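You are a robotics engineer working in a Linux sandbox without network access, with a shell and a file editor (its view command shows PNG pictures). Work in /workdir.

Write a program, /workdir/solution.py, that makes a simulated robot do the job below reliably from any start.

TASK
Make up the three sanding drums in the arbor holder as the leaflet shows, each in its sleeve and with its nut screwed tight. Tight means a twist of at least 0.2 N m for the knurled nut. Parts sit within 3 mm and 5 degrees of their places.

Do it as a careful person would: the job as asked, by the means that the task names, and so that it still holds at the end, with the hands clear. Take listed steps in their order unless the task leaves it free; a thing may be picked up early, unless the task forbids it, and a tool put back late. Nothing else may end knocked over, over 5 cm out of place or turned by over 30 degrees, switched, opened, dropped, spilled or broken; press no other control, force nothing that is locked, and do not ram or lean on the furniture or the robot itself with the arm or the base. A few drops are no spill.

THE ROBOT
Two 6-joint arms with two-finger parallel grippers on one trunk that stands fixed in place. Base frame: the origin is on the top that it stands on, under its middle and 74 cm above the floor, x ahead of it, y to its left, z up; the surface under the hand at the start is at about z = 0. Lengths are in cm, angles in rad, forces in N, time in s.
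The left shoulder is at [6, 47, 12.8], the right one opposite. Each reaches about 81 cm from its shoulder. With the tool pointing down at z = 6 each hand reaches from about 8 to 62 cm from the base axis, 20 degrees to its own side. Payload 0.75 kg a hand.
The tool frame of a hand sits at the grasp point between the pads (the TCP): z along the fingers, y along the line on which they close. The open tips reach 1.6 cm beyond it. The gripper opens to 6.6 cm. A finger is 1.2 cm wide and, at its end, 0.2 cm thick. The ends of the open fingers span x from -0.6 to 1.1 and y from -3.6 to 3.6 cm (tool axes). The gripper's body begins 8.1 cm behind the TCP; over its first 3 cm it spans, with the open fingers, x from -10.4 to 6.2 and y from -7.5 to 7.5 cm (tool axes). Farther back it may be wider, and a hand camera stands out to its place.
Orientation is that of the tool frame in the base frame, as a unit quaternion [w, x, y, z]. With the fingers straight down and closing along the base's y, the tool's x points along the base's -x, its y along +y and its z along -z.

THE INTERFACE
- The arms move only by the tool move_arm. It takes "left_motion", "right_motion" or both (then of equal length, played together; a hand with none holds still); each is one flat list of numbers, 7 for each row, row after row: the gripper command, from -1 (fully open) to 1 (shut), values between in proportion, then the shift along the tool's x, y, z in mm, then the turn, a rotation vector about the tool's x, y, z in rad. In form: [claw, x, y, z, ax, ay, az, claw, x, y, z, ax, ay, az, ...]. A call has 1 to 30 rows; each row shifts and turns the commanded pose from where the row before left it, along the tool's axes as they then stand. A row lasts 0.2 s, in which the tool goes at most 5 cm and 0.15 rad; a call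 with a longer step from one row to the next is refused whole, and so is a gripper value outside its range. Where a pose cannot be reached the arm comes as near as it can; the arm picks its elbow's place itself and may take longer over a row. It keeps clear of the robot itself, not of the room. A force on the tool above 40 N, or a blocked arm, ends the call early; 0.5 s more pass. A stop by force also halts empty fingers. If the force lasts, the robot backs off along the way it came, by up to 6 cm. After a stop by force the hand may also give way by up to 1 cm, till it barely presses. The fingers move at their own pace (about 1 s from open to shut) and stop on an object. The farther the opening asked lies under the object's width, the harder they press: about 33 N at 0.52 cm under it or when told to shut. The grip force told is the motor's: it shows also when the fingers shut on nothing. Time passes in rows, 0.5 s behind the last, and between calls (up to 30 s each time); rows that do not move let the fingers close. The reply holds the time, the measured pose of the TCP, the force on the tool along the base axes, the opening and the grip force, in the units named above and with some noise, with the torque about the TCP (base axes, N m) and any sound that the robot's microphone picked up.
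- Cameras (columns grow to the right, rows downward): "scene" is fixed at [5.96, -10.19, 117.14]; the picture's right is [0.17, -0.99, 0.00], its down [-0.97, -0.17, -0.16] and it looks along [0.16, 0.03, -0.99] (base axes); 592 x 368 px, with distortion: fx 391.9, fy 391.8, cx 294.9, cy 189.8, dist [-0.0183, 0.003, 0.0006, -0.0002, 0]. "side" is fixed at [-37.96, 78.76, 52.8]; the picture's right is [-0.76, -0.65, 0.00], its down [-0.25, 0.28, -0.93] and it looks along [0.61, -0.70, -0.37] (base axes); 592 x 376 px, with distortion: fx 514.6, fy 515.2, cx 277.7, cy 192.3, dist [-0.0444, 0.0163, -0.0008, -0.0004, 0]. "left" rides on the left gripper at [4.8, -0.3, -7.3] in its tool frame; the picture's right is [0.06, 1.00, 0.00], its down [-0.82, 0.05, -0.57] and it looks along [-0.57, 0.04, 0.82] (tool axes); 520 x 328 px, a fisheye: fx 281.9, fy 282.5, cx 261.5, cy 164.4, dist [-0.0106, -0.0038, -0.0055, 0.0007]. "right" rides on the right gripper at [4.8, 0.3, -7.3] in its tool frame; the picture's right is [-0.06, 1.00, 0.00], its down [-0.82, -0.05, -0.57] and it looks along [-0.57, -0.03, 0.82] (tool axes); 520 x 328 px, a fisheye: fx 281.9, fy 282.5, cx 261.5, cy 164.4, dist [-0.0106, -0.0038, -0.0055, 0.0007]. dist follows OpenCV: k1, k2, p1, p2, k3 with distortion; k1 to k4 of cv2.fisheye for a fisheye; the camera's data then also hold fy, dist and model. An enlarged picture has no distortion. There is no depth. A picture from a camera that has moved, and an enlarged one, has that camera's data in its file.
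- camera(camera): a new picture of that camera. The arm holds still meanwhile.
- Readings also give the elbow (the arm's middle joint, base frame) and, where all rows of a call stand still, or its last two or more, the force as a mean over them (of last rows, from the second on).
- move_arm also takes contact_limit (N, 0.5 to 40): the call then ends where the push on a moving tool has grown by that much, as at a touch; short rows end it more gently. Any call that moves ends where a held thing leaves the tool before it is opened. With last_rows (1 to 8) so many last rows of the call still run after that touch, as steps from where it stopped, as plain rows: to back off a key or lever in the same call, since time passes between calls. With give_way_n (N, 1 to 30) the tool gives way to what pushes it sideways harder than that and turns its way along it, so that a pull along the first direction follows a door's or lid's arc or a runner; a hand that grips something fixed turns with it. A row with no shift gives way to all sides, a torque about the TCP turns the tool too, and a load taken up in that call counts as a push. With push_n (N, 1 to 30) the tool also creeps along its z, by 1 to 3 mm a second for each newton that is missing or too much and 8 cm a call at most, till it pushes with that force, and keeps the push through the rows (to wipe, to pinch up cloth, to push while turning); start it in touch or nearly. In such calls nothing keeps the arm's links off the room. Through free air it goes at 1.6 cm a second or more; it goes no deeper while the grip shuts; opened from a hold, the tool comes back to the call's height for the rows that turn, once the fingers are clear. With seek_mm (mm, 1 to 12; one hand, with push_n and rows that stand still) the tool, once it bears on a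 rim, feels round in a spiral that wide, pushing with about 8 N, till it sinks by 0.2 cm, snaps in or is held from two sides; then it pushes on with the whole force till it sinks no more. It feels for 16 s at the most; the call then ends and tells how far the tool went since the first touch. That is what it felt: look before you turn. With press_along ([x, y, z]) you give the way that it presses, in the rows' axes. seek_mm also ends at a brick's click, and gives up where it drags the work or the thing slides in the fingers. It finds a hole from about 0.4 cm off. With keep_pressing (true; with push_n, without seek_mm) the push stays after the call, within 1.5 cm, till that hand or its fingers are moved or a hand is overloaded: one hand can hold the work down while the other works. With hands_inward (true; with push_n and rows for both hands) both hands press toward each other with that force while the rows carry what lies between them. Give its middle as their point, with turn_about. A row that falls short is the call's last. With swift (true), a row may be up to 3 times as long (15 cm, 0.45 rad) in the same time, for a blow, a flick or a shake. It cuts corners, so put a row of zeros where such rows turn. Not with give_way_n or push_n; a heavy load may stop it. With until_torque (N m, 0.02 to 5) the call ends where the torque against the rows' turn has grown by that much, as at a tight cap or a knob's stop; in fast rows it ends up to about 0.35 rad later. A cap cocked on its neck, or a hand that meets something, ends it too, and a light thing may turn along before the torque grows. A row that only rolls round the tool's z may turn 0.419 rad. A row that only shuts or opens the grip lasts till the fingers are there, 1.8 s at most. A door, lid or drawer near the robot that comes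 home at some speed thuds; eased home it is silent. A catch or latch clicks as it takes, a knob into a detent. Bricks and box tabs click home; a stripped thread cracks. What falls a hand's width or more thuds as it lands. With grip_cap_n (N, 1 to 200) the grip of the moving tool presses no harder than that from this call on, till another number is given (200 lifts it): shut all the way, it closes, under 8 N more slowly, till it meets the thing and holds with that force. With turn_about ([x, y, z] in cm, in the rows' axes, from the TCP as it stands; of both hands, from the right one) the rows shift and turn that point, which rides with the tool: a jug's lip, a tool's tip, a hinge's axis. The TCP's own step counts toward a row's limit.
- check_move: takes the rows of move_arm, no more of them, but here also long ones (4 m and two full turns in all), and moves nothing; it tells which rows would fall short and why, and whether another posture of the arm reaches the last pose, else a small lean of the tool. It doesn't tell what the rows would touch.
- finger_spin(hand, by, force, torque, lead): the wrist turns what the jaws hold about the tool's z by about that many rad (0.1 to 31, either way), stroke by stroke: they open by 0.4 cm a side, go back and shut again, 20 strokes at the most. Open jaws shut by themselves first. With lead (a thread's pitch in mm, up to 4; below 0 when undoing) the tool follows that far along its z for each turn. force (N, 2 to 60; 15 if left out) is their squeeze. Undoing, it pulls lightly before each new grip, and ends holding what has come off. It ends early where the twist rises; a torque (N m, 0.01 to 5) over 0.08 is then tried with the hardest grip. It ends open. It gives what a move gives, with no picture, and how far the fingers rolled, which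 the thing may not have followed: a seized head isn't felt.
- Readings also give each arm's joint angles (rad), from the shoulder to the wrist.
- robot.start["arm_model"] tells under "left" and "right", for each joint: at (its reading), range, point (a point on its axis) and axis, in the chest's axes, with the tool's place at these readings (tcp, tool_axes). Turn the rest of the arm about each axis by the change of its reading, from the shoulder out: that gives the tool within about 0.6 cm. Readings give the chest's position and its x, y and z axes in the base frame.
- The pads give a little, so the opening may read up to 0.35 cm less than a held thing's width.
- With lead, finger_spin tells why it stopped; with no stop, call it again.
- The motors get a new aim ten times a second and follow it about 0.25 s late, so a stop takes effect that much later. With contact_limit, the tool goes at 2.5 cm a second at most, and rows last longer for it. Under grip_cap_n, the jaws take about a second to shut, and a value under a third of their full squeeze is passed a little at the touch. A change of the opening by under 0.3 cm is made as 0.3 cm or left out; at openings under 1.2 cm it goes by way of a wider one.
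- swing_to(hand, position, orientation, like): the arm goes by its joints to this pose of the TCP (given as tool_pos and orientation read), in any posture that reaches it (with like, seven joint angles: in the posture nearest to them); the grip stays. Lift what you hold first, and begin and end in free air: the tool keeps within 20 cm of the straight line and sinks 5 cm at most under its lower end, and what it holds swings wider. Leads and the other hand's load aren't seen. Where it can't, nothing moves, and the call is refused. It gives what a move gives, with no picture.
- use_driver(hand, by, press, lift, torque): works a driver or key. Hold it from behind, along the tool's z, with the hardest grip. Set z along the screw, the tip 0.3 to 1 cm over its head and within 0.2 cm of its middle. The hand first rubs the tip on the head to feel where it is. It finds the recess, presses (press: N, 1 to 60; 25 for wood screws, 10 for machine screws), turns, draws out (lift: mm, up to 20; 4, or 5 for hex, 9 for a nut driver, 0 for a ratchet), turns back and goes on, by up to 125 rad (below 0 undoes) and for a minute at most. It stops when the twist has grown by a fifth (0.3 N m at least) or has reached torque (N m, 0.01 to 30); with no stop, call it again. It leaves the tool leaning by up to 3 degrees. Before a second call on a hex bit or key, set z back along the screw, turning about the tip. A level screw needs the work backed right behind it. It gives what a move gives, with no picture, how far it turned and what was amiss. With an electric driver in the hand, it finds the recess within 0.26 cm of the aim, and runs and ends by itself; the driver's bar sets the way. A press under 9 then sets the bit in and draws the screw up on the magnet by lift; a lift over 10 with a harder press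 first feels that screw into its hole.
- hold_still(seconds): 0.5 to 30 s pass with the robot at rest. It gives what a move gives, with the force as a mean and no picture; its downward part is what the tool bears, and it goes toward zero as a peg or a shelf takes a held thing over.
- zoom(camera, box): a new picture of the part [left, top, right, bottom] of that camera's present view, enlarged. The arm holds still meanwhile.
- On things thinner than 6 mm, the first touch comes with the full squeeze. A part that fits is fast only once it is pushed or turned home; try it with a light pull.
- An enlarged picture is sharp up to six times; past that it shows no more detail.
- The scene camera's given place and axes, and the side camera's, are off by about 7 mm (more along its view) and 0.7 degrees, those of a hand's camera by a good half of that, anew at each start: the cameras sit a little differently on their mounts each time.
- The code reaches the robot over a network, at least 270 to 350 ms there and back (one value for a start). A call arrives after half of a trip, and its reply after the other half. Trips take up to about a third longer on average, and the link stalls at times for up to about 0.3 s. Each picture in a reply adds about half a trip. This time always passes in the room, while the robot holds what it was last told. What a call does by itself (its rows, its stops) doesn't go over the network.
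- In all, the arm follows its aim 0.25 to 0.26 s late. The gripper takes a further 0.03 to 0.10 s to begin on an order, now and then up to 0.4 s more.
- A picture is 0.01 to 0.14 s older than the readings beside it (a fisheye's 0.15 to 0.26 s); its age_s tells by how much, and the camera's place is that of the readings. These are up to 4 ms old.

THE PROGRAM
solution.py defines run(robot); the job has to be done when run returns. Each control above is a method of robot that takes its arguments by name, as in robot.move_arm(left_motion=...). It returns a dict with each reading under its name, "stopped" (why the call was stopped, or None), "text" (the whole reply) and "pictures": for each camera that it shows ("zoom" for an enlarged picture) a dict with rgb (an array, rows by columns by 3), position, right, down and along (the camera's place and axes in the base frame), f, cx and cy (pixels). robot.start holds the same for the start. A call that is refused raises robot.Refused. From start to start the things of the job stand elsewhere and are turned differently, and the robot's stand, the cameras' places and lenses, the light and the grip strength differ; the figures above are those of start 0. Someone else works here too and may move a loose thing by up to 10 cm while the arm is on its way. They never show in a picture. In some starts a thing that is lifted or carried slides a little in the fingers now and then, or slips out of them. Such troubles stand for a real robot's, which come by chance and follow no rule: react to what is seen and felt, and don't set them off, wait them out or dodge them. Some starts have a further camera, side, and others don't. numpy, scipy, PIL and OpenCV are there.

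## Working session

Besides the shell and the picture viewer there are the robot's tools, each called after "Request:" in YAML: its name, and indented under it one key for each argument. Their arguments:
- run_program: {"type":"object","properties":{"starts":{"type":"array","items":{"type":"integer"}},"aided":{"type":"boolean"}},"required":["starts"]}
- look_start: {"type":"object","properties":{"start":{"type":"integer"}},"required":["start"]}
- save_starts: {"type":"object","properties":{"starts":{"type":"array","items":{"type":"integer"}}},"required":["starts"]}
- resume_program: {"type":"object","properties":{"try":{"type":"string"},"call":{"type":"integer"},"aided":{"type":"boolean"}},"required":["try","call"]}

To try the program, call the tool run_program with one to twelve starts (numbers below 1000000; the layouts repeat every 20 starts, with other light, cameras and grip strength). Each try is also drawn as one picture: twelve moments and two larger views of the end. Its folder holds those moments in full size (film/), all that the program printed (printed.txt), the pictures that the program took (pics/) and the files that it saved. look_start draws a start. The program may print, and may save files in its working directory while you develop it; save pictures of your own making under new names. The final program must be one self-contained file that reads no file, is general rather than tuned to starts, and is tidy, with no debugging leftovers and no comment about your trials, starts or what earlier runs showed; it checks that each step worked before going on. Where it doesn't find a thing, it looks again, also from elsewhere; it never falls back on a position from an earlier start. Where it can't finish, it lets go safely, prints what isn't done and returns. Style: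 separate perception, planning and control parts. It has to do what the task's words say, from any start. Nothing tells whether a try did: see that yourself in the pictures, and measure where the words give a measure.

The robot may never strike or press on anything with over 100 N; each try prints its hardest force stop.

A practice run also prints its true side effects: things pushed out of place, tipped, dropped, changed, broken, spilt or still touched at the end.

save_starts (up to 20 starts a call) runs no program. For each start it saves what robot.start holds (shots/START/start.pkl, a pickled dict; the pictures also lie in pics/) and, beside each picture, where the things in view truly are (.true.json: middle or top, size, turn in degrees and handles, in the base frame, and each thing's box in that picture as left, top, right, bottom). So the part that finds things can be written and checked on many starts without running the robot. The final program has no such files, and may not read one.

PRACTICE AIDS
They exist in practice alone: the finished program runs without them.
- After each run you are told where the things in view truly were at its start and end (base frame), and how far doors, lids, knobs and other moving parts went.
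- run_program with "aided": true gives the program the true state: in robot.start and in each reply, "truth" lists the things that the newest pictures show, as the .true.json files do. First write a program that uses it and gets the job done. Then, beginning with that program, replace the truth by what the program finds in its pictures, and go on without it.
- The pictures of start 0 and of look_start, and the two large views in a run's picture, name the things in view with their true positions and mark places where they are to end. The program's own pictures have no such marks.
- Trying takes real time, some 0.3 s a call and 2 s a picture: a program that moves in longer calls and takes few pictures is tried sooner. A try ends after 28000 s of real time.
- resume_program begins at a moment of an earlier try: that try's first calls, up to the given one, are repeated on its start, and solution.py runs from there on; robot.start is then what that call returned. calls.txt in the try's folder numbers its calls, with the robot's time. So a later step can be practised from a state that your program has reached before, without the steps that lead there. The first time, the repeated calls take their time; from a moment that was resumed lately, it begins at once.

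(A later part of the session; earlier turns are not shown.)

```bash
cd /workdir && cat src/c_vision.py src/d_arm.py
```

```text
# ======================================================================================
# Perception: pictures and the fitting of shapes to them
# ======================================================================================

class Picture:
    """A picture with its lens; 'given' is the camera's pose as told, 'pose' the best known one."""

    def __init__(self, shot):
        self.colours = cv2.GaussianBlur(np.asarray(shot['rgb'], np.float32), (0, 0), 0.7)
        axes = np.array([shot['right'], shot['down'], shot['along']], float).T
        self.given = self.pose = Pose(shot['position'], Rotation.from_matrix(axes).as_matrix())
        self.focal = np.array([shot['f'], shot.get('fy', shot['f'])], float)
        self.centre = np.array([shot['cx'], shot['cy']], float)
        self.size = np.array(self.colours.shape[1::-1])
        self.fisheye = shot.get('model') == 'fisheye'
        self.dist = shot.get('dist')
        self.screens = []

    def project(self, points):
        local = self.pose.inner(points)
        x, y, z = local[..., 0], local[..., 1], local[..., 2]
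        if self.fisheye:
            radius = np.hypot(x, y) + 1e-9
            angle = np.minimum(np.arctan2(radius, z), 1.5)
            gain = angle * np.polyval([*self.dist[::-1], 1], angle ** 2) / radius
            x, y = x * gain, y * gain
        else:
            x, y = x / np.maximum(z, 1e-3), y / np.maximum(z, 1e-3)
            if self.dist is not None:
                k1, k2, p1, p2, k3 = self.dist
                r2 = np.minimum(x * x + y * y, 2.0)
                gain = 1 + r2 * (k1 + r2 * (k2 + r2 * k3))
                x, y = (x * gain + 2 * p1 * x * y + p2 * (r2 + 2 * x * x),
                        y * gain + 2 * p2 * x * y + p1 * (r2 + 2 * y * y))
        return np.stack([x, y], axis=-1) * self.focal + self.centre

    def scale_at(self, point):
        """Pixels per cm at a point."""
        return self.focal[0] / np.linalg.norm(point - self.pose.p, axis=-1)

    def holds(self, pixels, margin=0):
        return np.all((pixels >= margin) & (pixels <= self.size - 1 - margin), axis=-1)

    def sees(self, points):
        """Which points are in the picture and not behind a known thing."""
        seen = self.holds(self.project(points), 3)
        for shape, pose in self.screens:
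            seen &= ~shape.hides(pose.inner(self.pose.p), pose.inner(points), 0.12)
        return seen

    def box_round(self, points, margin):
        """The part of the picture that holds the points, for an enlargement."""
        pixels = self.project(points)
        low = np.clip(pixels.min(0) - margin, 0, self.size - 21)
        high = np.clip(pixels.max(0) + margin, low + 20, self.size)
        return [float(v) for v in (*low, *high)]


def sample(image, pixels):
    """The image's values at a two-dimensional array of pixel places."""
    chunks = [cv2.remap(image, np.ascontiguousarray(pixels[k:k + 30000], np.float32), None,
                        cv2.INTER_LINEAR, borderMode=cv2.BORDER_REPLICATE)
              for k in range(0, len(pixels), 30000)]
    return np.concatenate(chunks)


def warmth(colours):
    """Above zero for wood and brass, below zero for the table."""
    return (colours[..., 0] - colours[..., 2]) / (colours[..., 0] + colours[..., 2] + 10)


def edge_normals(picture, pose, outline):
    """Where the outline's points show, and the outward normals of its edges there."""
    pixels = picture.project(pose.outer(outline.points))
    along = picture.project(pose.outer(outline.points + outline.along * 0.01)) - pixels
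    normals = unit(np.c_[-along[:, 1], along[:, 0]])
    out = picture.project(pose.outer(outline.points + outline.outward * 0.01)) - pixels
    return pixels, normals * np.where(np.sum(normals * out, axis=1) < 0, -1, 1)[:, None]


def match_edges(picture, pose, outline, reach):
    """Finds, within reach (pixels) of each outline point, the edge that answers to its cue."""
    pixels, normals = edge_normals(picture, pose, outline)
    offsets = span(reach + 4, 0.5)
    places = pixels[:, None] + offsets[:, None] * normals[:, None]
    along = np.c_[-normals[:, 1], normals[:, 0]][:, None]
    profile = sum(sample(picture.colours, places + k * along) for k in (-1, 0, 1)) / 3
    inside, outside = profile[:, :-12], profile[:, 12:]
    step = profile[:, 8:-4] - profile[:, 4:-8]
    offsets, places = offsets[6:-6], places[:, 6:-6]
    cue = outline.cue[:, None]
    brighter = step.mean(-1)
    strength = np.select([cue == ANY_EDGE, cue == WOOD_EDGE],
                         [np.linalg.norm(step, axis=-1) / math.sqrt(3), -brighter], brighter)
    fitting = np.select(
        [cue == WOOD_EDGE, cue == HOLE_EDGE, cue == DARK_EDGE],
        [(warmth(inside) - warmth(outside) > 0.24) & (warmth(outside) < -0.04),
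         inside.mean(-1) < 0.6 * outside.mean(-1), inside.mean(-1) < 0.8 * outside.mean(-1)], True)
    before, here, after = strength[:, :-2], strength[:, 1:-1], strength[:, 2:]
    level = (inside.mean(-1) + outside.mean(-1))[:, 1:-1] / 2
    peak = ((here >= before) & (here > after) & (here > 2.0 + 0.025 * level) & fitting[:, 1:-1]
            & picture.holds(places[:, 1:-1], 3))
    merit = np.where(peak, np.sqrt(np.abs(here)) / (1 + (offsets[1:-1] / reach) ** 2), 0)
    rows, best = np.arange(len(pixels)), merit.argmax(axis=1)
    a, b, c = before[rows, best], here[rows, best], after[rows, best]
    offset = offsets[1:-1][best] + 0.25 * np.clip((a - c) / (a - 2 * b + c - 1e-6), -1, 1)
    return pixels + normals * offset[:, None], normals, peak[rows, best]


@dataclass
class Fit:
    """A fitted pose, what the pictures alone tell about it, and how well they bear it out."""
    pose: Pose
    information: np.ndarray
    gradient: np.ndarray
    expected: int
    found: int

    @property
    def support(self):
        return self.found / max(self.expected, 1)


def visible_outline(picture, shape, pose):
    outline = shape.outline(pose.inner(picture.pose.p))
    return outline[picture.sees(pose.outer(outline.points))]


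def fit_shape(pictures, shape, start, spread, reaches, prior=None):
    """Fits a shape's pose to the edges in the pictures.

    spread: how far the pose may be from the prior (six sigmas along the shape's axes, or a
    covariance); reaches: how far (cm) edges are looked for, round by round.
    """
    spread = np.asarray(spread, float)
    stiffness = np.linalg.inv(spread if spread.ndim == 2 else np.diag(spread ** 2))
    prior, pose = prior or start, start
    fit = Fit(pose, np.zeros((6, 6)), np.zeros(6), 0, 0)
    for reach in reaches:
        matches, expected = [], 0
        for picture in pictures:
            outline = visible_outline(picture, shape, pose)
            if len(outline.cue):
                scale = np.median(picture.scale_at(pose.outer(outline.points)))
                width = max(2.0, reach * scale)
                edges, normals, found = match_edges(picture, pose, outline, width)
                matches.append((picture, outline.points[found], edges[found], normals[found], width))
                expected += len(found)
        if sum(len(m[1]) for m in matches) < 8:
            return Fit(pose, np.zeros((6, 6)), np.zeros(6), expected, 0)
        widths = np.concatenate([np.full(len(m[1]), m[4]) for m in matches])

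        def misses(at):
            return np.concatenate([np.sum((pic.project(at.outer(points)) - edges) * normals, axis=1)
                                   for pic, points, edges, normals, _ in matches])

        for _ in range(4):
            miss = misses(pose)
            slope = np.stack([misses(pose.nudged(k * 1e-4)) - miss for k in np.eye(6)], 1) * 1e4
            weight = 1 / (1 + (miss / (0.25 * widths)) ** 2) / (0.35 * widths) ** 2
            information, gradient = slope.T @ (slope * weight[:, None]), slope.T @ (miss * weight)
            step = np.linalg.solve(information + stiffness, stiffness @ pose.step_to(prior) - gradient)
            pose = pose.nudged(step)
        close = np.abs(miss + slope @ step) < np.maximum(1.0, 0.4 * widths)
        fit = Fit(pose, information, gradient + information @ step, expected, int(close.sum()))
    return fit


def edge_scores(picture, shape, pose, steps, blur):
    """How well the shape's edges lie on the picture's, for each nudge of the pose."""
    outline = visible_outline(picture, shape, pose)
    if len(outline.cue) < 10:
        return np.zeros(len(steps))
    outline = outline[::max(1, len(outline.cue) // 150)]
    _, normals = edge_normals(picture, pose, outline)
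    sigma = max(0.6, blur * np.median(picture.scale_at(pose.outer(outline.points))))
    shades = np.log(picture.colours + 25)
    dx, dy = (cv2.Sobel(shades, cv2.CV_32F, *order) for order in ((1, 0), (0, 1)))
    tensor = np.dstack([(dx * dx - dy * dy).sum(-1), (2 * dx * dy).sum(-1)])
    size = np.linalg.norm(tensor, axis=-1, keepdims=True)
    tensor = cv2.GaussianBlur(tensor / (size + 0.15), (0, 0), sigma)
    doubled = np.c_[normals[:, 0] ** 2 - normals[:, 1] ** 2, 2 * normals[:, 0] * normals[:, 1]]
    pixels = picture.project(pose.outer(nudge_points(outline.points, steps)))
    return np.mean(np.sum(sample(tensor, pixels) * doubled, axis=-1) * picture.holds(pixels), axis=1)


def nudge_points(points, steps):
    """The points as they lie after each of the nudges."""
    turns = Rotation.from_rotvec(steps[:, 3:]).as_matrix()
    return np.einsum('kij,nj->kni', turns, points) + steps[:, None, :3]


def nudge_grid(x=(0,), y=(0,), z=(0,), about_x=(0,), about_y=(0,), about_z=(0,)):
    return np.stack(np.meshgrid(x, y, z, about_x, about_y, about_z), axis=-1).reshape(-1, 6).astype(float)


def best_fit(picture, shape, guess, steps, blur, spread, tries=3):
    """Searches the nudges of a guess for the shape, and fits it at the most promising ones."""
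    scores, fits = edge_scores(picture, shape, guess, steps, blur), []
    ends = nudge_points(np.array([UP * 0, UP * shape.height]), steps)
    for _ in range(tries):
        best = int(scores.argmax())
        fits.append(fit_shape([picture], shape, guess.nudged(steps[best]), spread,
                              (2 * blur, blur, 0.05, 0.03), prior=guess))
        scores[np.linalg.norm(ends - ends[best], axis=-1).max(axis=1) < 2.5 * blur] = -1
    return max(fits, key=lambda fit: fit.found)


def locate_standing(picture, shape, guess, reach, height_doubt=0.15, lean_doubt=0.004):
    """Fits a part that stands upright within reach of a guess."""
    step = max(0.06, reach / 20)
    steps = nudge_grid(x=span(reach, step), y=span(reach, step))
    return best_fit(picture, shape, guess, steps, step,
                    (reach, reach, height_doubt, lean_doubt, lean_doubt, 1e-4))


def locate_held(picture, shape, guess, pivot):
    """Fits a part between the fingers, which close along its y at the pivot's height."""
    swing = np.eye(6)
    swing[0, 4], swing[1, 3] = -pivot, pivot
    steps = nudge_grid(x=span(0.4, 0.1), z=span(0.8, 0.1), about_y=span(0.21, 0.03)) @ swing.T
    spread = swing @ np.diag(np.square((0.2, 0.04, 0.2, 0.008, 0.08, 1e-4))) @ swing.T
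    return best_fit(picture, shape, guess, steps, 0.08, spread)


class Shank:
    """Only the hexagon of an arbor, whose turn about its axis the rest does not show."""

    @staticmethod
    def outline(eye):
        outline = join(BARE_ARBOR.shank_edges(eye))
        return outline[~BARE_ARBOR.hides(eye, outline.points)]


def turn_of_shank(picture, pose):
    """Fits the turn of a held arbor's hexagon."""
    fits = [fit_shape([picture], Shank, pose.nudged((0, 0, 0, 0, 0, turn)),
                      (0.01, 0.01, 0.02, 1e-4, 1e-4, 0.1), (0.05, 0.03, 0.02))
            for turn in np.radians(np.arange(-30, 30, 6))]
    trace('shank', [(round(math.degrees(pose.step_to(f.pose)[5])), f.found, f.expected) for f in fits])
    return pose.step_to(max(fits, key=lambda fit: fit.support).pose)[5]
# ======================================================================================
# Perception: where an arm and its camera truly are
# ======================================================================================

class Linkage:
    """The kinematics of one arm as its motors read it, with six joint angles."""

    MOVING = [0, 1, 3, 4, 5, 6]
    FLANGE = np.array([[0.0, 0, 1], [0, 1, 0], [-1, 0, 0]])

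    def __init__(self, start, side):
        model = start['arm_model'][side]
        points, axes = np.array(model['point']), np.array(model['axis'])
        at = np.array(model['at'])[self.MOVING]
        mirror = np.sign(axes[0, 2])
        self.signs = np.array([mirror, 1, 1, mirror, 1, mirror])
        self.limits = np.sort(np.array(model['range'])[self.MOVING] * self.signs[:, None], axis=1)
        self.shoulder = points[1] + np.array(start['chest position'])
        self.upper_arm = (points[3] - points[1]) @ (rot_z(at[0] * mirror) @ rot_y(at[1]))
        self.forearm = np.linalg.norm(points[5] - points[3])
        self.hand = np.linalg.norm(np.array(model['tcp']) - points[5])
        self.upper_length = np.linalg.norm(self.upper_arm)
        self.crank = math.atan2(self.upper_arm[0], self.upper_arm[2])

    def elbow(self, q):
        return self.shoulder + rot_z(q[0]) @ rot_y(q[1]) @ self.upper_arm

    def tool(self, q):
        forearm = rot_z(q[0]) @ rot_y(q[1] + q[2] - math.pi / 2)
        axes = forearm @ rot_x(q[3]) @ rot_y(q[4]) @ rot_x(q[5]) @ self.FLANGE
        return Pose(self.elbow(q) + forearm[:, 0] * self.forearm + axes[:, 2] * self.hand, axes)

    def joints(self, tool):
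        """The elbow-up joint angles of a tool pose, or None out of reach."""
        wrist = tool.p - tool.R[:, 2] * self.hand - self.shoulder
        out, far, upper = math.hypot(wrist[0], wrist[1]), np.linalg.norm(wrist), self.upper_length
        if not 5 < far < upper + self.forearm:
            return None
        lean = (math.atan2(out, wrist[2])
                - math.acos((upper ** 2 + far ** 2 - self.forearm ** 2) / (2 * upper * far)))
        waist, lift = math.atan2(wrist[1], wrist[0]), lean - self.crank
        bend = math.atan2(out - upper * math.sin(lean), wrist[2] - upper * math.cos(lean)) - lift
        m = (rot_z(waist) @ rot_y(lift + bend - math.pi / 2)).T @ tool.R @ self.FLANGE.T
        return np.array([waist, lift, bend, math.atan2(m[1, 0], -m[2, 0]),
                         math.acos(min(1.0, max(-1.0, m[0, 0]))), math.atan2(m[0, 1], m[0, 2])])

    def jacobian(self, q, point=(0, 0, 0)):
        """How a point that rides with the tool moves with each joint."""
        here = self.tool(q).outer(point)
        return np.array([self.tool(q + k * 1e-5).outer(point) - here for k in np.eye(6)]).T * 1e5

    def read(self, angles, position):
        """Joint angles from a reading, sharpened by the more finely read tool position."""
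        q = np.array(angles)[self.MOVING] * self.signs
        slope = self.jacobian(q)
        return q + slope.T @ np.linalg.solve(slope @ slope.T + 150 * np.eye(3),
                                             np.array(position) - self.tool(q).p)


class Calibration:
    """The true poses of a tool and its camera, from the joint readings.

    The unknowns are the pose of the arm's foot, the joints' zero errors, the sag of the links
    and the seat of the camera.  They are fitted to all views of the holder so far.
    """

    FOOT, ZEROS, SEAT, SAG = slice(0, 6), slice(6, 12), slice(12, 18), slice(18, 21)
    SPREAD = np.r_[2.0, 2.0, 0.5, 0.005, 0.005, 0.03, 0.001, 0.02, 0.02, 0.06, 0.06, 0.06,
                   0.5, 0.5, 0.5, 0.008, 0.008, 0.008, 0.01, 0.01, 0.01]
    SCATTER = np.diag(np.r_[[0.012] * 3, [0.0005] * 3] ** 2)

    def __init__(self, linkage, mount):
        self.linkage, self.mount = linkage, mount
        self.values = np.zeros(len(self.SPREAD))
        self.covariance = np.diag(self.SPREAD ** 2)
        self.views = []

    def joint_errors(self, q, values):
        upper, fore = math.sin(q[1] + self.linkage.crank), math.sin(q[1] + q[2])
        hand = math.sin(q[1] + q[2] + q[4])
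        sag = values[self.SAG]
        return values[self.ZEROS] + [0, sag[0] * (upper - 0.5), sag[1] * (fore - 1), 0, sag[2] * hand, 0]

    def foot(self, values):
        shoulder = Pose(self.linkage.shoulder)
        return shoulder.nudged(values[self.FOOT]) @ shoulder.inverse()

    def tool(self, q, values=None):
        values = self.values if values is None else values
        return self.foot(values) @ self.linkage.tool(q + self.joint_errors(q, values))

    def seat(self, values=None):
        """The camera's pose in the tool frame."""
        return self.mount.nudged((self.values if values is None else values)[self.SEAT])

    def camera(self, q, values=None):
        return self.tool(q, values) @ self.seat(values)

    def joints(self, tool):
        """The readings at which the tool truly has this pose, or None out of reach."""
        true = self.linkage.joints(self.foot(self.values).inverse() @ tool)
        if true is None:
            return None
        return true - self.joint_errors(true - self.values[self.ZEROS], self.values)

    def joints_of(self, picture):
        return self.linkage.joints(picture.given @ self.mount.inverse())

    def spread_of(self, q, thing):
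        """The covariance of where a thing that stands at a known pose seems to be."""
        seen = self.camera(q).inverse() @ thing
        slope = np.array([thing.step_to(self.camera(q, self.values + k * 1e-5) @ seen)
                          for k in np.eye(len(self.values))]).T * 1e5
        return slope @ self.covariance @ slope.T

    def add_view(self, q, holder, fit):
        """Takes in a fit of the holder, made with the camera's pose as known so far."""
        information = fit.information + 1e-6 * np.eye(6)
        seen = self.camera(q).inverse() @ fit.pose
        lever = self.lever(seen)
        covariance = np.linalg.inv(information) + lever @ self.SCATTER @ lever.T
        whiten = np.linalg.cholesky(np.linalg.inv(covariance)).T
        self.views.append((q, seen, holder, whiten, np.linalg.solve(information, fit.gradient)))
        self.refit()

    @staticmethod
    def lever(seen):
        """How a nudge of the camera shows as a nudge of a thing that it sees."""
        return np.array([seen.step_to(Pose().nudged(k * 1e-5) @ seen) for k in np.eye(6)]).T * 1e5

    def misses(self, values):
        each = [whiten @ (seen.step_to(self.camera(q, values).inverse() @ holder) + offset)
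                for q, seen, holder, whiten, offset in self.views]
        return np.concatenate([*each, values / self.SPREAD])

    def refit(self):
        result = least_squares(self.misses, self.values, x_scale=self.SPREAD, loss='soft_l1',
                               f_scale=3.0, max_nfev=5)
        self.values = result.x
        self.covariance = np.linalg.inv(result.jac.T @ result.jac + np.diag(0.1 / self.SPREAD ** 2))
```

```bash
cd /workdir && cat src/f_plan.py src/g_hand.py
```

```text
# ======================================================================================
# Planning: grasps and ways
# ======================================================================================

@dataclass(frozen=True)
class Handling:
    """How a kind of part is taken and put."""
    height: float       # of the grasp point over the part's foot
    pad: tuple          # the grasp point in the tool frame
    width: float        # room left beside the part by each open finger
    force: float        # of the grip, N
    pitches: tuple      # of the tool, the best first
    lead_in: float      # how far over its seat the part first meets what takes it


HANDLING = {
    'arbor': Handling(5.9, (0.28, 0, 0.5), 1.0, 40, (0.35, 0.5, 0.2, 0.65), SHANK),
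    'drum': Handling(3.4, (0.28, 0, 0.5), 0.9, 20, (0.2, 0.35, 0.05, 0.5, 0.65, -0.15),
                     ARBOR_HEIGHT - COLLAR_TOP),
    'sleeve': Handling(3.2, (0.28, 0, 0.5), 0.9, 5, (0.2, 0.35, 0.05, 0.5, 0.65, -0.15),
                       DRUM_HEIGHT - FLANGE),
    'nut': Handling(0.3, (0.08, 0, 1.6), 0.8, 20, (0.0, 0.2, 0.4, 0.6, -0.2),
                    ARBOR_HEIGHT - COLLAR_TOP - DRUM_HEIGHT),
}
YAW_OFFSETS = np.radians([0, 20, -20, 40, -40, 60, -60, 85, -85, 110, -110, 140, -140])
GRIPPER_BODY = np.concatenate([block_points(*block) for block in GRIPPER_BLOCKS])
FINE_FINGER = np.array([[np.interp(-z, -FINGER[:, 0], column) for column in FINGER.T]
                        for z in np.linspace(FINGER[0, 0], FINGER[-1, 0], 12)])
MAST = [(Turned([(0, 5.2), (5, 5.2)], -1, [], [], 1), Pose()),
        (Turned([(0, 3.2), (70, 3.2)], -1, [], [], 1), Pose())]
ARM_BASE = Turned([(0, 10), (9, 10)], -1, [], [], 1)


def grasp_width(part):
    return 2 * float(np.interp(HANDLING[part.kind].height, part.shape.heights, part.shape.radii))


def opening_for(part):
    return min(FULL_GAP, grasp_width(part) + 2 * HANDLING[part.kind].width)


def grasp_pose(kind, foot, yaw, pitch):
    """The tool's pose that holds an upright part whose foot is at this point."""
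    handling, axes = HANDLING[kind], hand_down(yaw, pitch)
    lean = 0.55 * abs(math.sin(pitch)) if kind == 'nut' else 0.0
    return Pose(foot + UP * (handling.height + lean) - axes @ handling.pad, axes)


def surface_points(shape):
    angle = np.arange(8) * math.pi / 4
    return np.array([(r * math.cos(a), r * math.sin(a), z) for a in angle
                     for z, r in zip(shape.heights, shape.radii)])


class Planner:
    """Finds poses and ways for one arm that keep clear of what is on the bench."""

    def __init__(self, calibration, bench):
        self.calibration, self.linkage, self.bench = calibration, calibration.linkage, bench
        self.base = flat_pose(*self.linkage.shoulder[:2])

    def bearing(self, point):
        return math.atan2(point[1] - self.base.p[1], point[0] - self.base.p[0])

    def joints(self, tool):
        """The joints for a tool pose, or None if it needs an awkward posture."""
        q = self.calibration.joints(tool)
        if q is None:
            return None
        low, high = self.linkage.limits.T
        handy = 0.45 < q[2] < 2.75 and abs(q[3]) < 1.3 and q[4] > 0.4 and q[1] > -0.95
        return q if handy and np.all((q > low + 0.1) & (q < high - 0.1)) else None

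    def room(self, tool, gap, without=(), load=None):
        """The least distance of the hand and its load from anything, less a safety margin."""
        fingers = np.concatenate([finger_points(gap, side, FINE_FINGER) for side in (-1, 1)])
        local = np.concatenate([fingers, GRIPPER_BODY] + ([] if load is None else [load]))
        margins = np.interp(-local[:, 2], (0, 8), (0.3, 1.2))
        points = tool.outer(local)
        least = 5 * np.min(points[:, 2] - margins + 0.22)
        for shape, pose in self.bench.solids(without) + MAST + [(ARM_BASE, self.base)]:
            if shape.distance(pose.inner(tool.p)) < 30:
                least = min(least, np.min(shape.distance(pose.inner(points)) - margins))
        return least

    def cost(self, tool, rise, gap, without):
        """How awkward it is to come straight down to a pose from this far above; None if it can't be."""
        postures = [self.joints(tool.raised(height)) for height in (0, rise)]
        if any(q is None for q in postures):
            return None
        room = min(self.room(tool.raised(height), gap, without) for height in np.linspace(0, rise, 3))
        if room < 0:
            return None
        stretch = max(0.0, 0.9 - postures[1][2]) + max(0.0, postures[0][2] - 2.4)
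        return 1.5 * max(0.0, 1.0 - room) + 1.5 * stretch + 0.5 * abs(postures[0][3])

    def approaches(self, part, foot, pitch, rise, without, leeway=0.0):
        """The (cost, yaw) at which the part can be held at a place, the best first.

        With a leeway, the hand must be free to turn so far to either side.
        """
        found = []
        for offset in YAW_OFFSETS:
            if found and 0.3 * abs(offset) > min(found)[0] + 0.3:
                break
            yaw = self.bearing(foot) + offset
            costs = [self.cost(grasp_pose(part.kind, foot, yaw + turn, pitch), rise, opening_for(part), without)
                     for turn in {-leeway, 0.0, leeway}]
            if None not in costs:
                found.append((np.mean(costs) + 0.3 * abs(offset), yaw))
        return sorted(found)

    def pickups(self, part, pitch, foot=None):
        rise = part.shape.height - HANDLING[part.kind].height + 3.0
        return self.approaches(part, part.pose.p if foot is None else foot, pitch, rise, [part])

    def placings(self, part, size, pitch):
        if part.kind == 'nut' and pitch:
            return []
        return self.approaches(part, self.bench.seat(part.kind, size).p, pitch,
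                               HANDLING[part.kind].lead_in + 1.2, [part, *self.bench.stack(size).values()],
                               0.55 if part.kind == 'arbor' else 0.0)

    def lifted(self, q, height):
        """The joints with the tool at least so high, drawn in as far as that needs."""
        tool = self.calibration.tool(q)
        inward = -rot_z(self.bearing(tool.p))[:, 0]
        for back in range(0, 16, 2):
            raised = self.joints(tool.raised(max(0.0, height - tool.p[2])).shifted(inward * back))
            if raised is not None:
                return raised
        return q

    def folded(self, bearing):
        """The joints with the hand drawn in, fingers down, at a bearing from the shoulder."""
        place = self.linkage.shoulder + rot_z(bearing) @ (27, 0, 12)
        return self.linkage.joints(Pose(place, hand_down(bearing)))

    def way(self, start, goal, gap, without=(), load=None):
        """Joint waypoints from start to goal: the lowest way that keeps a good distance."""
        def room(q):
            return self.room(self.calibration.tool(q), gap, without, load)

        def shortfall(waypoints):
            worst = 0.0
            for a, b in zip([start, *waypoints], waypoints):
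                for q in np.linspace(a, b, int(np.abs((b - a) * (50, 50, 45, 22, 22, 10)).max() / 1.5) + 2):
                    place = self.calibration.tool(q).p
                    wanted = min(2.0, *(r - 0.3 + 0.2 * np.linalg.norm(place - p) for p, r in ends))
                    worst = max(worst, wanted - room(q))
            return worst

        ends = [(self.calibration.tool(q).p, room(q)) for q in (start, goal)]
        ways = [[goal]] + [[self.lifted(start, z), self.lifted(goal, z), goal] for z in (10, 13, 16, 19, 22)]
        ways.append([self.lifted(start, 20), self.folded(start[0]), self.folded(goal[0]),
                     self.lifted(goal, 20), goal])
        shortfalls = []
        for waypoints in ways:
            shortfalls.append(shortfall(waypoints))
            if shortfalls[-1] <= 0:
                break
        if min(shortfalls) > 1.5:
            raise Trouble('no clear way')
        return ways[int(np.argmin(shortfalls))]

    def viewpoint(self, target, yaw, pitch, distance):
        """The tool's pose that has the target in the clear part of its camera's view."""
        axes = hand_down(yaw, pitch)
        return Pose(target - axes @ (self.calibration.mount.p + distance * np.array([-0.34, 0, 0.94])), axes)

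    def calibration_views(self):
        """Postures that show the holder from many sides, the plainest first."""
        views = []
        for offset, pitch, y, distance in itertools.product((0, 0.6, -0.6, 1.3, -1.3), (0.2, -0.15, 0.55),
                                                            (0, 6, -6), (26, 21)):
            target = self.bench.holder.outer((0, y, HOLDER_TOP))
            tool = self.viewpoint(target, self.bearing(target) + offset, pitch, distance)
            q = self.joints(tool)
            if q is not None and self.room(tool, FULL_GAP) > 3.0:
                views.append(q)
        return views


@dataclass
class Errand:
    """One carry of a part by one arm: to its seat, or to a spot on the table."""
    cost: float
    side: str
    part: Part
    pitch: float
    yaw: float
    spot: np.ndarray = None


def pitch_cost(part, pitch):
    return 0.25 * HANDLING[part.kind].pitches.index(pitch)


def direct_errands(planners, part, size, foot=None):
    errands = []
    for (side, planner), pitch in itertools.product(planners.items(), HANDLING[part.kind].pitches):
        placings = planner.placings(part, size, pitch)
        pickups = placings and planner.pickups(part, pitch, foot)
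        if pickups:
            errands.append(Errand(placings[0][0] + pickups[0][0] + pitch_cost(part, pitch), side, part,
                                  pitch, placings[0][1]))
    return errands


def free_spots(bench, part):
    """Places between the arms where a part can stand well apart from all else, the roomiest first."""
    spots = np.array([(x, y, 0.0) for x in range(10, 50, 3) for y in range(-24, 25, 3)])
    room = np.min([shape.distance(pose.inner(spots + UP)) for shape, pose in bench.solids([part]) + MAST], axis=0)
    merit = np.minimum(room, 8) - 0.15 * np.abs(spots[:, 1]) - 0.1 * spots[:, 0]
    return [spots[k] for k in np.argsort(-merit) if room[k] > part.shape.radius + 2.5]


def relay_errands(planners, bench, part, size):
    """Carries to a spot from which the part can be taken to its seat."""
    pickups = {(side, pitch): planners[side].pickups(part, pitch)
               for side in planners for pitch in HANDLING[part.kind].pitches}
    errands = []
    for spot in free_spots(bench, part):
        for (side, pitch), ways in pickups.items():
            put = ways and planners[side].pickups(part, pitch, spot)
            onward = put and direct_errands(planners, part, size, spot)
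            if onward:
                cost = ways[0][0] + put[0][0] + pitch_cost(part, pitch) + min(e.cost for e in onward)
                errands.append(Errand(cost + 2.5, side, part, pitch, put[0][1], spot))
                break
        if len(errands) >= 4:
            break
    return errands


def choose_errand(planners, bench, kind, sizes):
    """The easiest next carry for one of the sizes that still lack this kind of part."""
    options = []
    for size in sizes:
        errands = [e for part in bench.loose(kind, size) for e in direct_errands(planners, part, size)]
        if kind != 'arbor' and min((e.cost for e in errands), default=9) > 3.0:
            errands += [e for part in bench.loose(kind, size) for e in relay_errands(planners, bench, part, size)]
        if errands:
            options.append((size, min(errands, key=lambda errand: errand.cost)))
    if not options:
        raise Trouble(f'no {kind} within reach')
    return max(options, key=lambda option: (option[1].spot is None, option[1].cost))
# ======================================================================================
# Control: one arm
# ======================================================================================

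class Hand:
    """Drives one arm.  'q' holds its joints as read, 'aim' as commanded."""

    DROOP = np.array([0, 0.013, 0.008, 0, 0, 0])

    def __init__(self, robot, side, bench):
        self.robot, self.side, self.bench = robot, side, bench
        self.linkage = Linkage(robot.start, side)
        self.lens = Picture(robot.start['pictures'][side])
        self.note(robot.start)
        mount = self.linkage.tool(self.q).inverse() @ self.lens.given
        self.calibration = Calibration(self.linkage, mount)
        self.planner = Planner(self.calibration, bench)
        self.aim, self.adrift, self.claw = self.q - self.DROOP, True, -1.0
        self.home = self.planner.folded(0.55 * np.sign(self.linkage.shoulder[1]))
        self.load, self.hold = None, None

    def note(self, reply):
        self.angles = reply[f'{self.side}_joint angles']
        self.q = self.linkage.read(self.angles, reply[f'{self.side}_tool_pos'])
        self.force = np.array(reply[f'{self.side}_contact_force'])
        self.gap = reply[f'{self.side}_finger_gap']
        self.stopped = reply['stopped']

    @property
    def pose(self):
        return self.calibration.tool(self.q)

    def rows_to(self, start, end, pace):
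        """Rows along the straight way between two sets of joint angles."""
        count = 1
        while True:
            poses = [self.linkage.tool(start + (end - start) * k / count) for k in range(count + 1)]
            steps = np.array([a.step_to(b) for a, b in zip(poses, poses[1:])])
            excess = max(np.linalg.norm(steps[:, :3], axis=1).max() / pace,
                         np.linalg.norm(steps[:, 3:], axis=1).max() / 0.13)
            if excess <= 1:
                return [[self.claw, *(step[:3] * 10), *step[3:]] for step in steps]
            count = max(count + 1, int(count * excess))

    def send(self, rows, **options):
        """Plays rows; False if they were stopped."""
        for first in range(0, len(rows), 30):
            motion = {f'{self.side}_motion': np.ravel(rows[first:first + 30]).tolist()}
            self.note(self.robot.move_arm(**motion, **options))
            if self.stopped:
                self.aim, self.adrift = self.q - self.DROOP, True
                return False
        return True

    def drive(self, aims, pace=3.5, **options):
        """Commands the joints through the aims, at a pace in cm per row."""
        rows = []
        for aim in aims:
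            rows += self.rows_to(self.aim, aim, pace)
            self.aim = aim
        return self.send(rows, **options)

    def anchor(self):
        """Makes sure, in free air, that the robot's commanded pose is the one kept here."""
        tool = self.linkage.tool(self.aim)
        quaternion = np.roll(Rotation.from_matrix(tool.R).as_quat(), 1)
        try:
            self.note(self.robot.swing_to(hand=self.side, position=tool.p.tolist(),
                                          orientation=quaternion.tolist(), like=list(self.angles)))
            self.adrift = bool(self.stopped)
        except self.robot.Refused:
            self.adrift = True

    def fold(self):
        """Draws the hand in from where it starts and swings it out of the way."""
        self.drive([self.planner.folded(self.q[0]) - self.DROOP, self.home - self.DROOP])
        self.anchor()

    def travel_by_joints(self, goal, without=()):
        load = self.load and self.hold.outer(surface_points(self.load.shape))
        waypoints = self.planner.way(self.q, goal, self.gap, [self.load, *without], load)
        if self.adrift:
            self.anchor()
        if not self.drive([q - self.DROOP for q in waypoints], 2.5 if self.load else 4.0):
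            raise Trouble(f'the {self.side} arm was stopped on its way')

    def travel(self, tool, without=()):
        self.travel_by_joints(self.joints(tool), without)

    def park(self):
        if np.abs(self.q - self.home).max() > 0.1:
            self.travel_by_joints(self.home)
            self.anchor()

    def joints(self, tool):
        q = self.calibration.joints(tool)
        if q is None:
            raise Trouble(f'a pose is beyond the {self.side} arm')
        return q

    def glide(self, start, end, pace=1.0):
        """Shifts the command as a straight move between two poses does."""
        count = int(np.linalg.norm(end.p - start.p) / 1.5) + 1
        offset = self.aim - self.joints(start)
        aims = [self.joints(start.towards(end, (k + 1) / count)) + offset for k in range(count)]
        if not self.drive(aims, pace):
            raise Trouble(f'the {self.side} arm was stopped')

    def rise(self, height, pace=1.0):
        self.glide(self.pose, self.pose.raised(height), pace)

    def miss(self, tool, tip):
        """How far a point of the tool is from where a pose would put it."""
        return self.pose.outer(tip) - tool.outer(tip)

    def settle(self, tool, tip, across, along=0.2, rounds=10):
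        """Corrects the command until the tip is within these distances, across and along the vertical."""
        for _ in range(rounds):
            miss = self.miss(tool, tip)
            if np.linalg.norm(miss[:2]) < across and abs(miss[2]) < along:
                break
            error = self.joints(tool) - self.q
            if not self.drive([self.aim + np.clip(0.7 * error, -0.06, 0.06)], 1.0):
                raise Trouble(f'the {self.side} arm was stopped')
        trace('  settle', _, self.miss(tool, tip) * 10)

    def set_fingers(self, gap, force=200):
        self.claw = 1 - 2 * min(gap, FULL_GAP) / FULL_GAP
        self.send([[self.claw, 0, 0, 0, 0, 0, 0]] * (3 if gap == 0 else 1), grip_cap_n=force)

    def develop(self, shot, without):
        """A picture of the hand's camera, with its true pose and what blocks its view."""
        picture = Picture(shot)
        picture.joints = self.calibration.joints_of(picture)
        picture.tool = self.calibration.tool(picture.joints)
        picture.pose = self.calibration.camera(picture.joints)
        picture.screens = [(Hull(finger_points(self.gap, side, FINGER[:4])), picture.tool) for side in (-1, 1)]
        picture.screens += [(part.shape, picture.tool @ self.hold if part is self.load else part.pose)
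                            for part in self.bench.parts if part not in without
                            and (part is self.load or np.linalg.norm(part.pose.p - picture.pose.p) < 40)]
        return picture

    def glance(self, without=()):
        return self.develop(self.robot.camera(camera=self.side)['pictures'][self.side], without)

    def look(self, points, margin, without=()):
        """An enlarged picture of some points and a margin (cm) round them."""
        self.lens.pose = self.calibration.camera(self.q)
        box = self.lens.box_round(points, margin * self.lens.scale_at(points).max())
        return self.develop(self.robot.zoom(camera=self.side, box=box)['pictures']['zoom'], without)

    def look_at(self, part, margin, pose=None):
        return self.look((pose or part.pose).outer(surface_points(part.shape)), margin, [part])

    def sight_holder(self):
        """Improves the calibration by one more view of the holder."""
        picture, holder = self.glance(), self.bench.holder
        spread = self.calibration.spread_of(picture.joints, holder) + np.diag([0.03] * 3 + [0.002] * 3) ** 2
        doubt = math.sqrt(np.trace(spread[:3, :3]) + 100 * np.trace(spread[3:, 3:]))
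        reaches = [r for r in (3, 2, 1.2, 0.7, 0.4, 0.2) if r < 3 * doubt] + [0.15, 0.05, 0.05]
        fit = fit_shape([picture], HOLDER, holder, spread, reaches)
        trace('  holder', doubt, holder.step_to(fit.pose) * [10, 10, 10, 57, 57, 57], fit.found, fit.expected)
        draw('holder', picture, [(HOLDER, fit.pose)])
        if fit.found > 40 and fit.support > 0.5:
            self.calibration.add_view(picture.joints, holder, fit)

    def calibrate(self):
        """Views the holder from the postures about which least is known."""
        views = self.planner.calibration_views()

        def doubt(q):
            spread = self.calibration.spread_of(q, self.bench.holder)
            return np.linalg.slogdet(spread + np.diag([0.02] * 3 + [0.001] * 3) ** 2)[1]

        while views and len(self.calibration.views) < 10:
            order = [doubt(q) for q in views] if self.calibration.views else [0]
            self.travel_by_joints(views.pop(int(np.argmax(order))))
            self.sight_holder()
        trace('calibration', self.side, self.calibration.values[:3], np.degrees(self.calibration.values[3:12]), self.calibration.values[12:15], 'sd', np.sqrt(np.diag(self.calibration.covariance))[12:15] * 10)
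        if len(self.calibration.views) < 6:
            raise Trouble(f'the {self.side} camera does not make out the holder')
```

```bash
cd /workdir && cat src/h_job.py dev/x3.py dev/truth.py dev/harness.py dev/load.py dev/replay.py build.py o.sh
```

```text
# ======================================================================================
# Control: the job
# ======================================================================================

def turned_to(pose, yaw):
    """The same place and axis, turned about that axis to a yaw."""
    return Pose(pose.p, turn_between(UP, pose.R[:, 2]) @ rot_z(yaw))


class Carry:
    """Takes one part with one hand and puts it somewhere."""

    def __init__(self, hand, part, pitch):
        self.hand, self.planner, self.bench = hand, hand.planner, hand.bench
        self.part, self.pitch, self.handling = part, pitch, HANDLING[part.kind]

    def sight(self, reach):
        """Finds the standing part anew with the hand's camera."""
        part = self.part
        picture = self.hand.look_at(part, reach + 0.5)
        fit = locate_standing(picture, part.shape, part.pose, reach, 0.3)
        trace('sight', part, fit.pose, 'moved', fit.pose.p - part.pose.p, fit.found, fit.expected)
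        draw('sight', picture, [(part.shape, fit.pose)])
        if fit.support < 0.5:
            raise Trouble(f'the {part} is not where it was')
        part.pose = fit.pose

    def pick(self):
        hand, part = self.hand, self.part
        rise = part.shape.height - self.handling.height + 2.5
        pickups = self.planner.pickups(part, self.pitch)
        if not pickups:
            raise Trouble(f'no way to take the {part}')
        yaw = pickups[0][1]

        def grasp():
            return grasp_pose(part.kind, part.pose.p, yaw, self.pitch)

        hand.travel(grasp().raised(rise + 1))
        hand.set_fingers(opening_for(part))
        self.sight(2.0)
        hand.settle(grasp().raised(rise), self.handling.pad, 0.15, 0.5)
        self.sight(0.6)
        hand.glide(grasp().raised(rise), grasp().raised(0.6))
        hand.settle(grasp(), self.handling.pad, 0.08, 0.12)
        hand.set_fingers(0, self.handling.force)
        trace('gap', hand.gap, 'width', grasp_width(part))
        if abs(hand.gap - grasp_width(part) + 0.1) > 0.4:
            raise Trouble(f'the fingers missed the {part}')
        hand.load, hand.hold = part, hand.pose.inverse() @ turned_to(part.pose, hand.pose.yaw)
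        hand.hold.p[1] = 0.0
        hand.rise(SHANK + 2.0 if part.kind == 'arbor' else 3.0)
        self.check_hold()

    def check_hold(self):
        """Measures how the part sits in the fingers."""
        hand, part = self.hand, self.part
        picture = hand.look_at(part, 0.8, hand.pose @ hand.hold)
        guess = picture.tool @ hand.hold
        fit = locate_held(picture, part.shape, guess, min(self.handling.height + 0.4, part.shape.height))
        trace('hold', part, guess.step_to(fit.pose) * [10, 10, 10, 57, 57, 57], fit.found, fit.expected, 'gap', hand.gap)
        if fit.support < 0.4:
            raise Trouble(f'the {part} is not in the fingers as it should be')
        hand.hold = picture.tool.inverse() @ fit.pose
        self.turn = turn_of_shank(picture, fit.pose) if part.kind == 'arbor' else None
        draw('hold', picture, [(BARE_ARBOR, fit.pose.nudged((0, 0, 0, 0, 0, self.turn)))] if part.kind == 'arbor' else [(part.shape, fit.pose)])

    def tool_for(self, seat, yaw):
        """The tool's pose that puts the part on a seat, at a yaw or, for a hexagon, near it."""
        if self.turn is not None:
            yaw += wrap(seat.yaw - yaw - self.turn, math.pi / 3)
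        return turned_to(seat, yaw) @ self.hand.hold.inverse()

    def lower(self, goal, entry, force):
        """Lowers the part until it is seated or bears so hard; gives the height that is left.

        Above the entry height it is steered; below, what it has entered guides it.
        """
        hand, tip = self.hand, self.hand.hold.p
        unloaded = hand.force[2]
        for _ in range(60):
            miss = hand.miss(goal, tip)
            height, push = miss[2], hand.force[2] - unloaded
            trace('   lower', miss * 10 - (0, 0, entry * 10), 'F', hand.force)
            if push > force or height < -0.25:
                break
            here = goal.raised(height)
            guided = height < entry - 0.4
            step = 0.8 if guided and height > 1.0 and push < 4 else 0.25
            aim = hand.aim + hand.joints(here.raised(-step)) - hand.joints(here)
            if not guided and push < 4:
                aim += 0.5 * (hand.joints(here) - hand.q)
            if not hand.drive([aim], 0.4):
                raise Trouble(f'the {self.part} met something')
        return height

    def release(self):
        hand = self.hand
        self.part.pose = hand.pose @ hand.hold
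        hand.drive([hand.q - hand.DROOP * 0.5])
        hand.set_fingers(opening_for(self.part))
        hand.load = hand.hold = None
        hand.rise(self.part.shape.height - self.handling.height + 3.5)

    def fit(self, size, yaw):
        hand, part, entry = self.hand, self.part, self.handling.lead_in
        stack = self.bench.stack(size)
        for attempt in range(4):
            seat = self.bench.seat(part.kind, size)
            hand.travel(self.tool_for(seat, yaw).raised(entry + 2.0))
            self.check_hold()
            hand.sight_holder()
            goal = self.tool_for(seat, yaw)
            hand.settle(goal.raised(entry + 1.6), hand.hold.p, 0.15, 0.4)
            hand.glide(goal.raised(entry + 1.6), goal.raised(entry + 0.9))
            left = self.lower(goal, entry, 8)
            trace('left', left)
            picture = hand.look_at(part, 1.5, seat)
            draw('lowered', picture, [(part.shape, picture.tool @ hand.hold)])
            if left < 0.4:
                self.release()
                part.size, part.fitted = size, True
                part.pose = seat
                picture = hand.look_at(part, 1.0)
                fit = locate_standing(picture, part.shape, seat, 0.3, 0.15, 0.02)
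                trace('seated', part, seat.step_to(fit.pose) * [10, 10, 10, 57, 57, 57], fit.found, fit.expected)
                draw('seated', picture, [(part.shape, fit.pose)])
                return
            hand.rise(entry + 2.5 - left)
        raise Trouble(f'the {part} does not go in')

    def set_down(self, spot, yaw):
        hand = self.hand
        self.turn = None
        hand.travel(self.tool_for(Pose(spot), yaw).raised(2.5))
        self.check_hold()
        self.lower(self.tool_for(Pose(spot), yaw), 0.0, 4)
        self.release()
KINDS=('arbor','drum','sleeve')
def run(robot):
    bench=true_bench(robot.start['truth'])
    hands={s:Hand(robot,s,bench) for s in SIDES}
    for h in hands.values(): h.fold()
    b=true_bench(robot.camera(camera='scene')['truth']); bench.parts,bench.fixtures=b.parts,b.fixtures
    for h in hands.values(): h.calibrate(); h.park()
    planners={s:h.planner for s,h in hands.items()}
    for kind in KINDS:
        while sizes:=[s for s in SIZES if kind not in bench.stack(s)]:
            size,e=choose_errand(planners,bench,kind,sizes); trace('=====',kind,size,e.side,e.pitch,e.spot)
            for s,h in hands.items():
                if s!=e.side: h.park()
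            c=Carry(hands[e.side],e.part,e.pitch); c.pick()
            if e.spot is None: c.fit(size,e.yaw)
            else: c.set_down(e.spot,e.yaw)
    for h in hands.values(): h.park()
def true_bench(things):
    ar=[t for t in things if t['name']=='arbor']; ax=ar[0]['centre'][0]; ay=np.mean([a['centre'][1] for a in ar])
    b=Bench(flat_pose(ax+12.1,ay-12.5)); b.fixtures.append((RACK,flat_pose(ax,ay)))
    lf=[t for t in things if t['name']=='leaflet']
    c,yaw=(lf[0]['centre'],math.radians(lf[0]['yaw']+90)) if lf else ((ax+39,ay-10),0)
    b.fixtures.append((LEAFLET,flat_pose(c[0],c[1],0,yaw)@Pose((-9.65,0,0),rot_y(LEAFLET_LEAN))))
    for t in things:
        n=t['name'].split(); p=flat_pose(*t['centre'][:2],t['foot_top_z'][0])
        if n[-1]=='arbor': b.parts.append(Part('arbor','',ARBOR,p))
        if n[-1]=='nut': b.parts.append(Part('nut','',NUT,p))
        if n[-1]=='drum': b.parts.append(Part('drum',n[0],DRUMS[n[0]],p))
        if n[-1]=='sleeve': b.parts.append(Part('sleeve',n[0],SLEEVES[n[0]],p))
    return b
# ---- dev harness ----
import pickle as _pickle, traceback as _tb, time as _time
from PIL import Image as _Image
np.set_printoptions(precision=2,suppress=True,linewidth=190)
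class _Dev: out=None; log=[]; robot=None; clock=0; truth={}; n=0; views=[]
def _fmt(a):
    if isinstance(a,(float,np.floating)): return '%.3f'%a
    if isinstance(a,Pose): return '<%s tilt %.1f yaw %.0f>'%(a.p,math.degrees(min(a.tilt,math.pi-a.tilt)),math.degrees(a.yaw))
    return str(a)
def trace(*a):
    print('[%d %.0fs]'%(len(_Dev.log),_Dev.clock),*map(_fmt,a),file=_Dev.out,flush=True)
def draw(name,pic,items):
    im=np.clip(pic.colours,0,255).astype(np.uint8)
    for shape,pose in items:
        o=visible_outline(pic,shape,pose)
        if not len(o.cue): continue
        e,n,f=match_edges(pic,pose,o,2); px=pic.project(pose.outer(o.points)); f&=np.linalg.norm(e-px,axis=1)<1.0
        for p,k in zip(px,f):
            x,y=np.round(p).astype(int); im[y:y+2,x:x+2]=(0,255,0) if k else (255,0,0)
    _Dev.n+=1; tp=lambda P:(P.p.copy(),P.R.copy())
    call,cam=_Dev.lastpic
    _Dev.views.append(dict(name=name,call=call,cam=cam,pose=tp(pic.pose),tool=tp(pic.tool) if hasattr(pic,'tool') else None,items=[(s.__dict__.get('height'),s.__dict__.get('radius'),tp(p)) for s,p in items],gaps=dict(_Dev.gaps)))
    _Image.fromarray(im).save('v%03d_%03d_%s.jpg'%(len(_Dev.log),_Dev.n,name.replace(' ','_')),quality=90)
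class _Logged:
    def __init__(s,robot): s._r=robot; s.start=robot.start; s.Refused=robot.Refused
    def __getattr__(s,name):
        def call(**kw):
            try: r=getattr(s._r,name)(**kw)
            except s.Refused as e:
                trace('REFUSED',name,e); _Dev.log.append((name,None,kw,{'refused':str(e)})); raise
            slim=dict(r); slim['pictures']={k:{a:b for a,b in p.items() if a!='rgb'} for k,p in r.get('pictures',{}).items()}
            _Dev.log.append((name,None,kw,slim)); _Dev.clock=r.get('clock',_Dev.clock)
            if r.get('pictures'): _Dev.lastpic=(len(_Dev.log),list(r['pictures'])[0]); _Dev.lastcam=kw.get('camera')
            if 'left_finger_gap' in r: _Dev.gaps={h:r[h+'_finger_gap'] for h in SIDES}
            if r.get('truth'): _Dev.truth=r['truth']
            if r.get('stopped'): trace('STOPPED',name,r['stopped'][:200])
            return r
        return call
_run=run
def run(robot):
    _Dev.out=open('out.txt','w'); _Dev.log=[]; t=_time.time()
    try: _run(_Logged(robot))
    except Exception: trace(_tb.format_exc()); print(_tb.format_exc()[-600:])
    finally:
        trace('END real',_time.time()-t,'cpu',_time.process_time()); _pickle.dump((robot.start,_Dev.log),open('log.pkl','wb')); _pickle.dump(_Dev.views,open('views.pkl','wb'))
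import glob,sys,pickle
from PIL import Image
sys.path.insert(0,'/workdir'); from mont import mont
def trace(*a,**k): pass
for _f in sorted(glob.glob('/workdir/src/*.py')): exec(compile(open(_f).read(),_f,'exec'))
np.set_printoptions(precision=2,suppress=True,linewidth=180)
def overlay(pic,items,sc=1,crop=None):
    im=cv2.resize(np.clip(pic.colours,0,255).astype(np.uint8),None,fx=sc,fy=sc,interpolation=cv2.INTER_CUBIC)
    for shape,pose in items:
        o=visible_outline(pic,shape,pose)
        if not len(o.cue): continue
        e,n,f=match_edges(pic,pose,o,2); px=pic.project(pose.outer(o.points)); f&=np.linalg.norm(e-px,axis=1)<1.0
        for p,k in zip(px,f):
            x,y=((p+.5)*sc).astype(int); im[y:y+2,x:x+2]=(0,255,0) if k else (255,0,0)
    im=Image.fromarray(im)
    return im.crop(crop) if crop else im
class Run:
    def __init__(s,name):
        s.dir=sorted(glob.glob(f'/workdir/runs/{name}'))[-1]; s.start,s.log=pickle.load(open(s.dir+'/log.pkl','rb'))
        try: s.views=pickle.load(open(s.dir+'/views.pkl','rb'))
        except FileNotFoundError: s.views=[]
    def shot(s,call,cam=None):
        ps=s.log[call-1][3]['pictures']; cam=cam or list(ps)[0]
        return dict(ps[cam],rgb=np.array(Image.open(f'{s.dir}/pics/{call:03d}_{cam}.png').convert('RGB')))
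    def pic(s,v):
        p=Picture(s.shot(v['call'],v['cam'])); p.pose=Pose(*v['pose']); p.items=[Pose(*i[2]) for i in v['items']]; p.name=v['name']; p.call=v['call']
        p.dims=[i[:2] for i in v['items']]
        if v['tool']:
            p.tool=Pose(*v['tool']); p.gap=v['gaps'][s.log[v['call']-1][2]['camera']]
            p.screens=[(Hull(finger_points(p.gap,k,FINGER[:4])),p.tool) for k in (-1,1)]
        return p
    def pics(s,*names): return [s.pic(v) for v in s.views if v['name'] in names]
"""replay.py rundir [solution]: runs a solution against a logged try, in /tmp/replay"""
import sys,os,pickle,numpy as np
from PIL import Image
run=os.path.abspath(sys.argv[1]); src=open(sys.argv[2] if len(sys.argv)>2 else '/workdir/solution.py').read()
start,LOG=pickle.load(open(run+'/log.pkl','rb'))
class Refused(Exception): pass
class End(BaseException): pass
class R:
    k=0
    def __init__(s): s.start=start; s.Refused=Refused
    def __getattr__(s,name):
        def call(**kw):
            if s.k>=len(LOG) or LOG[s.k][0]!=name: print('replay ends at',s.k,name); raise End()
            r=dict(LOG[s.k][3]); s.k+=1
            if 'refused' in r: raise Refused(r['refused'])
            r['pictures']={c:dict(p,rgb=np.array(Image.open(f'{run}/pics/{s.k:03d}_{c}.png').convert('RGB'))) for c,p in r['pictures'].items()}
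            return r
        return call
os.system('rm -rf /tmp/replay; mkdir -p /tmp/replay'); os.chdir('/tmp/replay'); g={'__name__':'__main__'}; g=globals()
exec(compile(src,'solution.py','exec'),g)
try: run_=g['run']; run=os.path.abspath(os.path.join('/workdir',sys.argv[1])) if not sys.argv[1].startswith('/') else sys.argv[1]; run_(R())
except End: pass
"""build.py final | dev [experiment.py]: joins src/*.py into solution.py"""
import sys,glob,re,ast
mode=sys.argv[1]
text='\n'.join(open(f).read().rstrip('\n')+'\n\n' for f in sorted(glob.glob('/workdir/src/*.py'))).rstrip('\n')+'\n'
if mode=='final':
    tree=ast.parse(text); drop=set()
    for n in ast.walk(tree):
        if isinstance(n,ast.Expr) and isinstance(n.value,ast.Call) and getattr(n.value.func,'id','') in('trace','draw'):
            drop|=set(range(n.lineno,n.end_lineno+1))
    text=''.join(l for k,l in enumerate(text.splitlines(True),1) if k not in drop)
    ast.parse(text)
else:
    for f in sys.argv[2:]: text+='\n\n'+open(f).read()
    text+='\n\n'+open('/workdir/dev/harness.py').read()
open('/workdir/solution.py','w').write(text)
print(len(text.splitlines()),'lines')
#!/bin/bash
# o.sh start [run]: newest log of a start
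d=$(ls -d /workdir/runs/${2:-*}_start$1 | tail -1); sed 's/  */ /g; s/\[ /[/g; s/ \]/]/g' $d/out.txt
```

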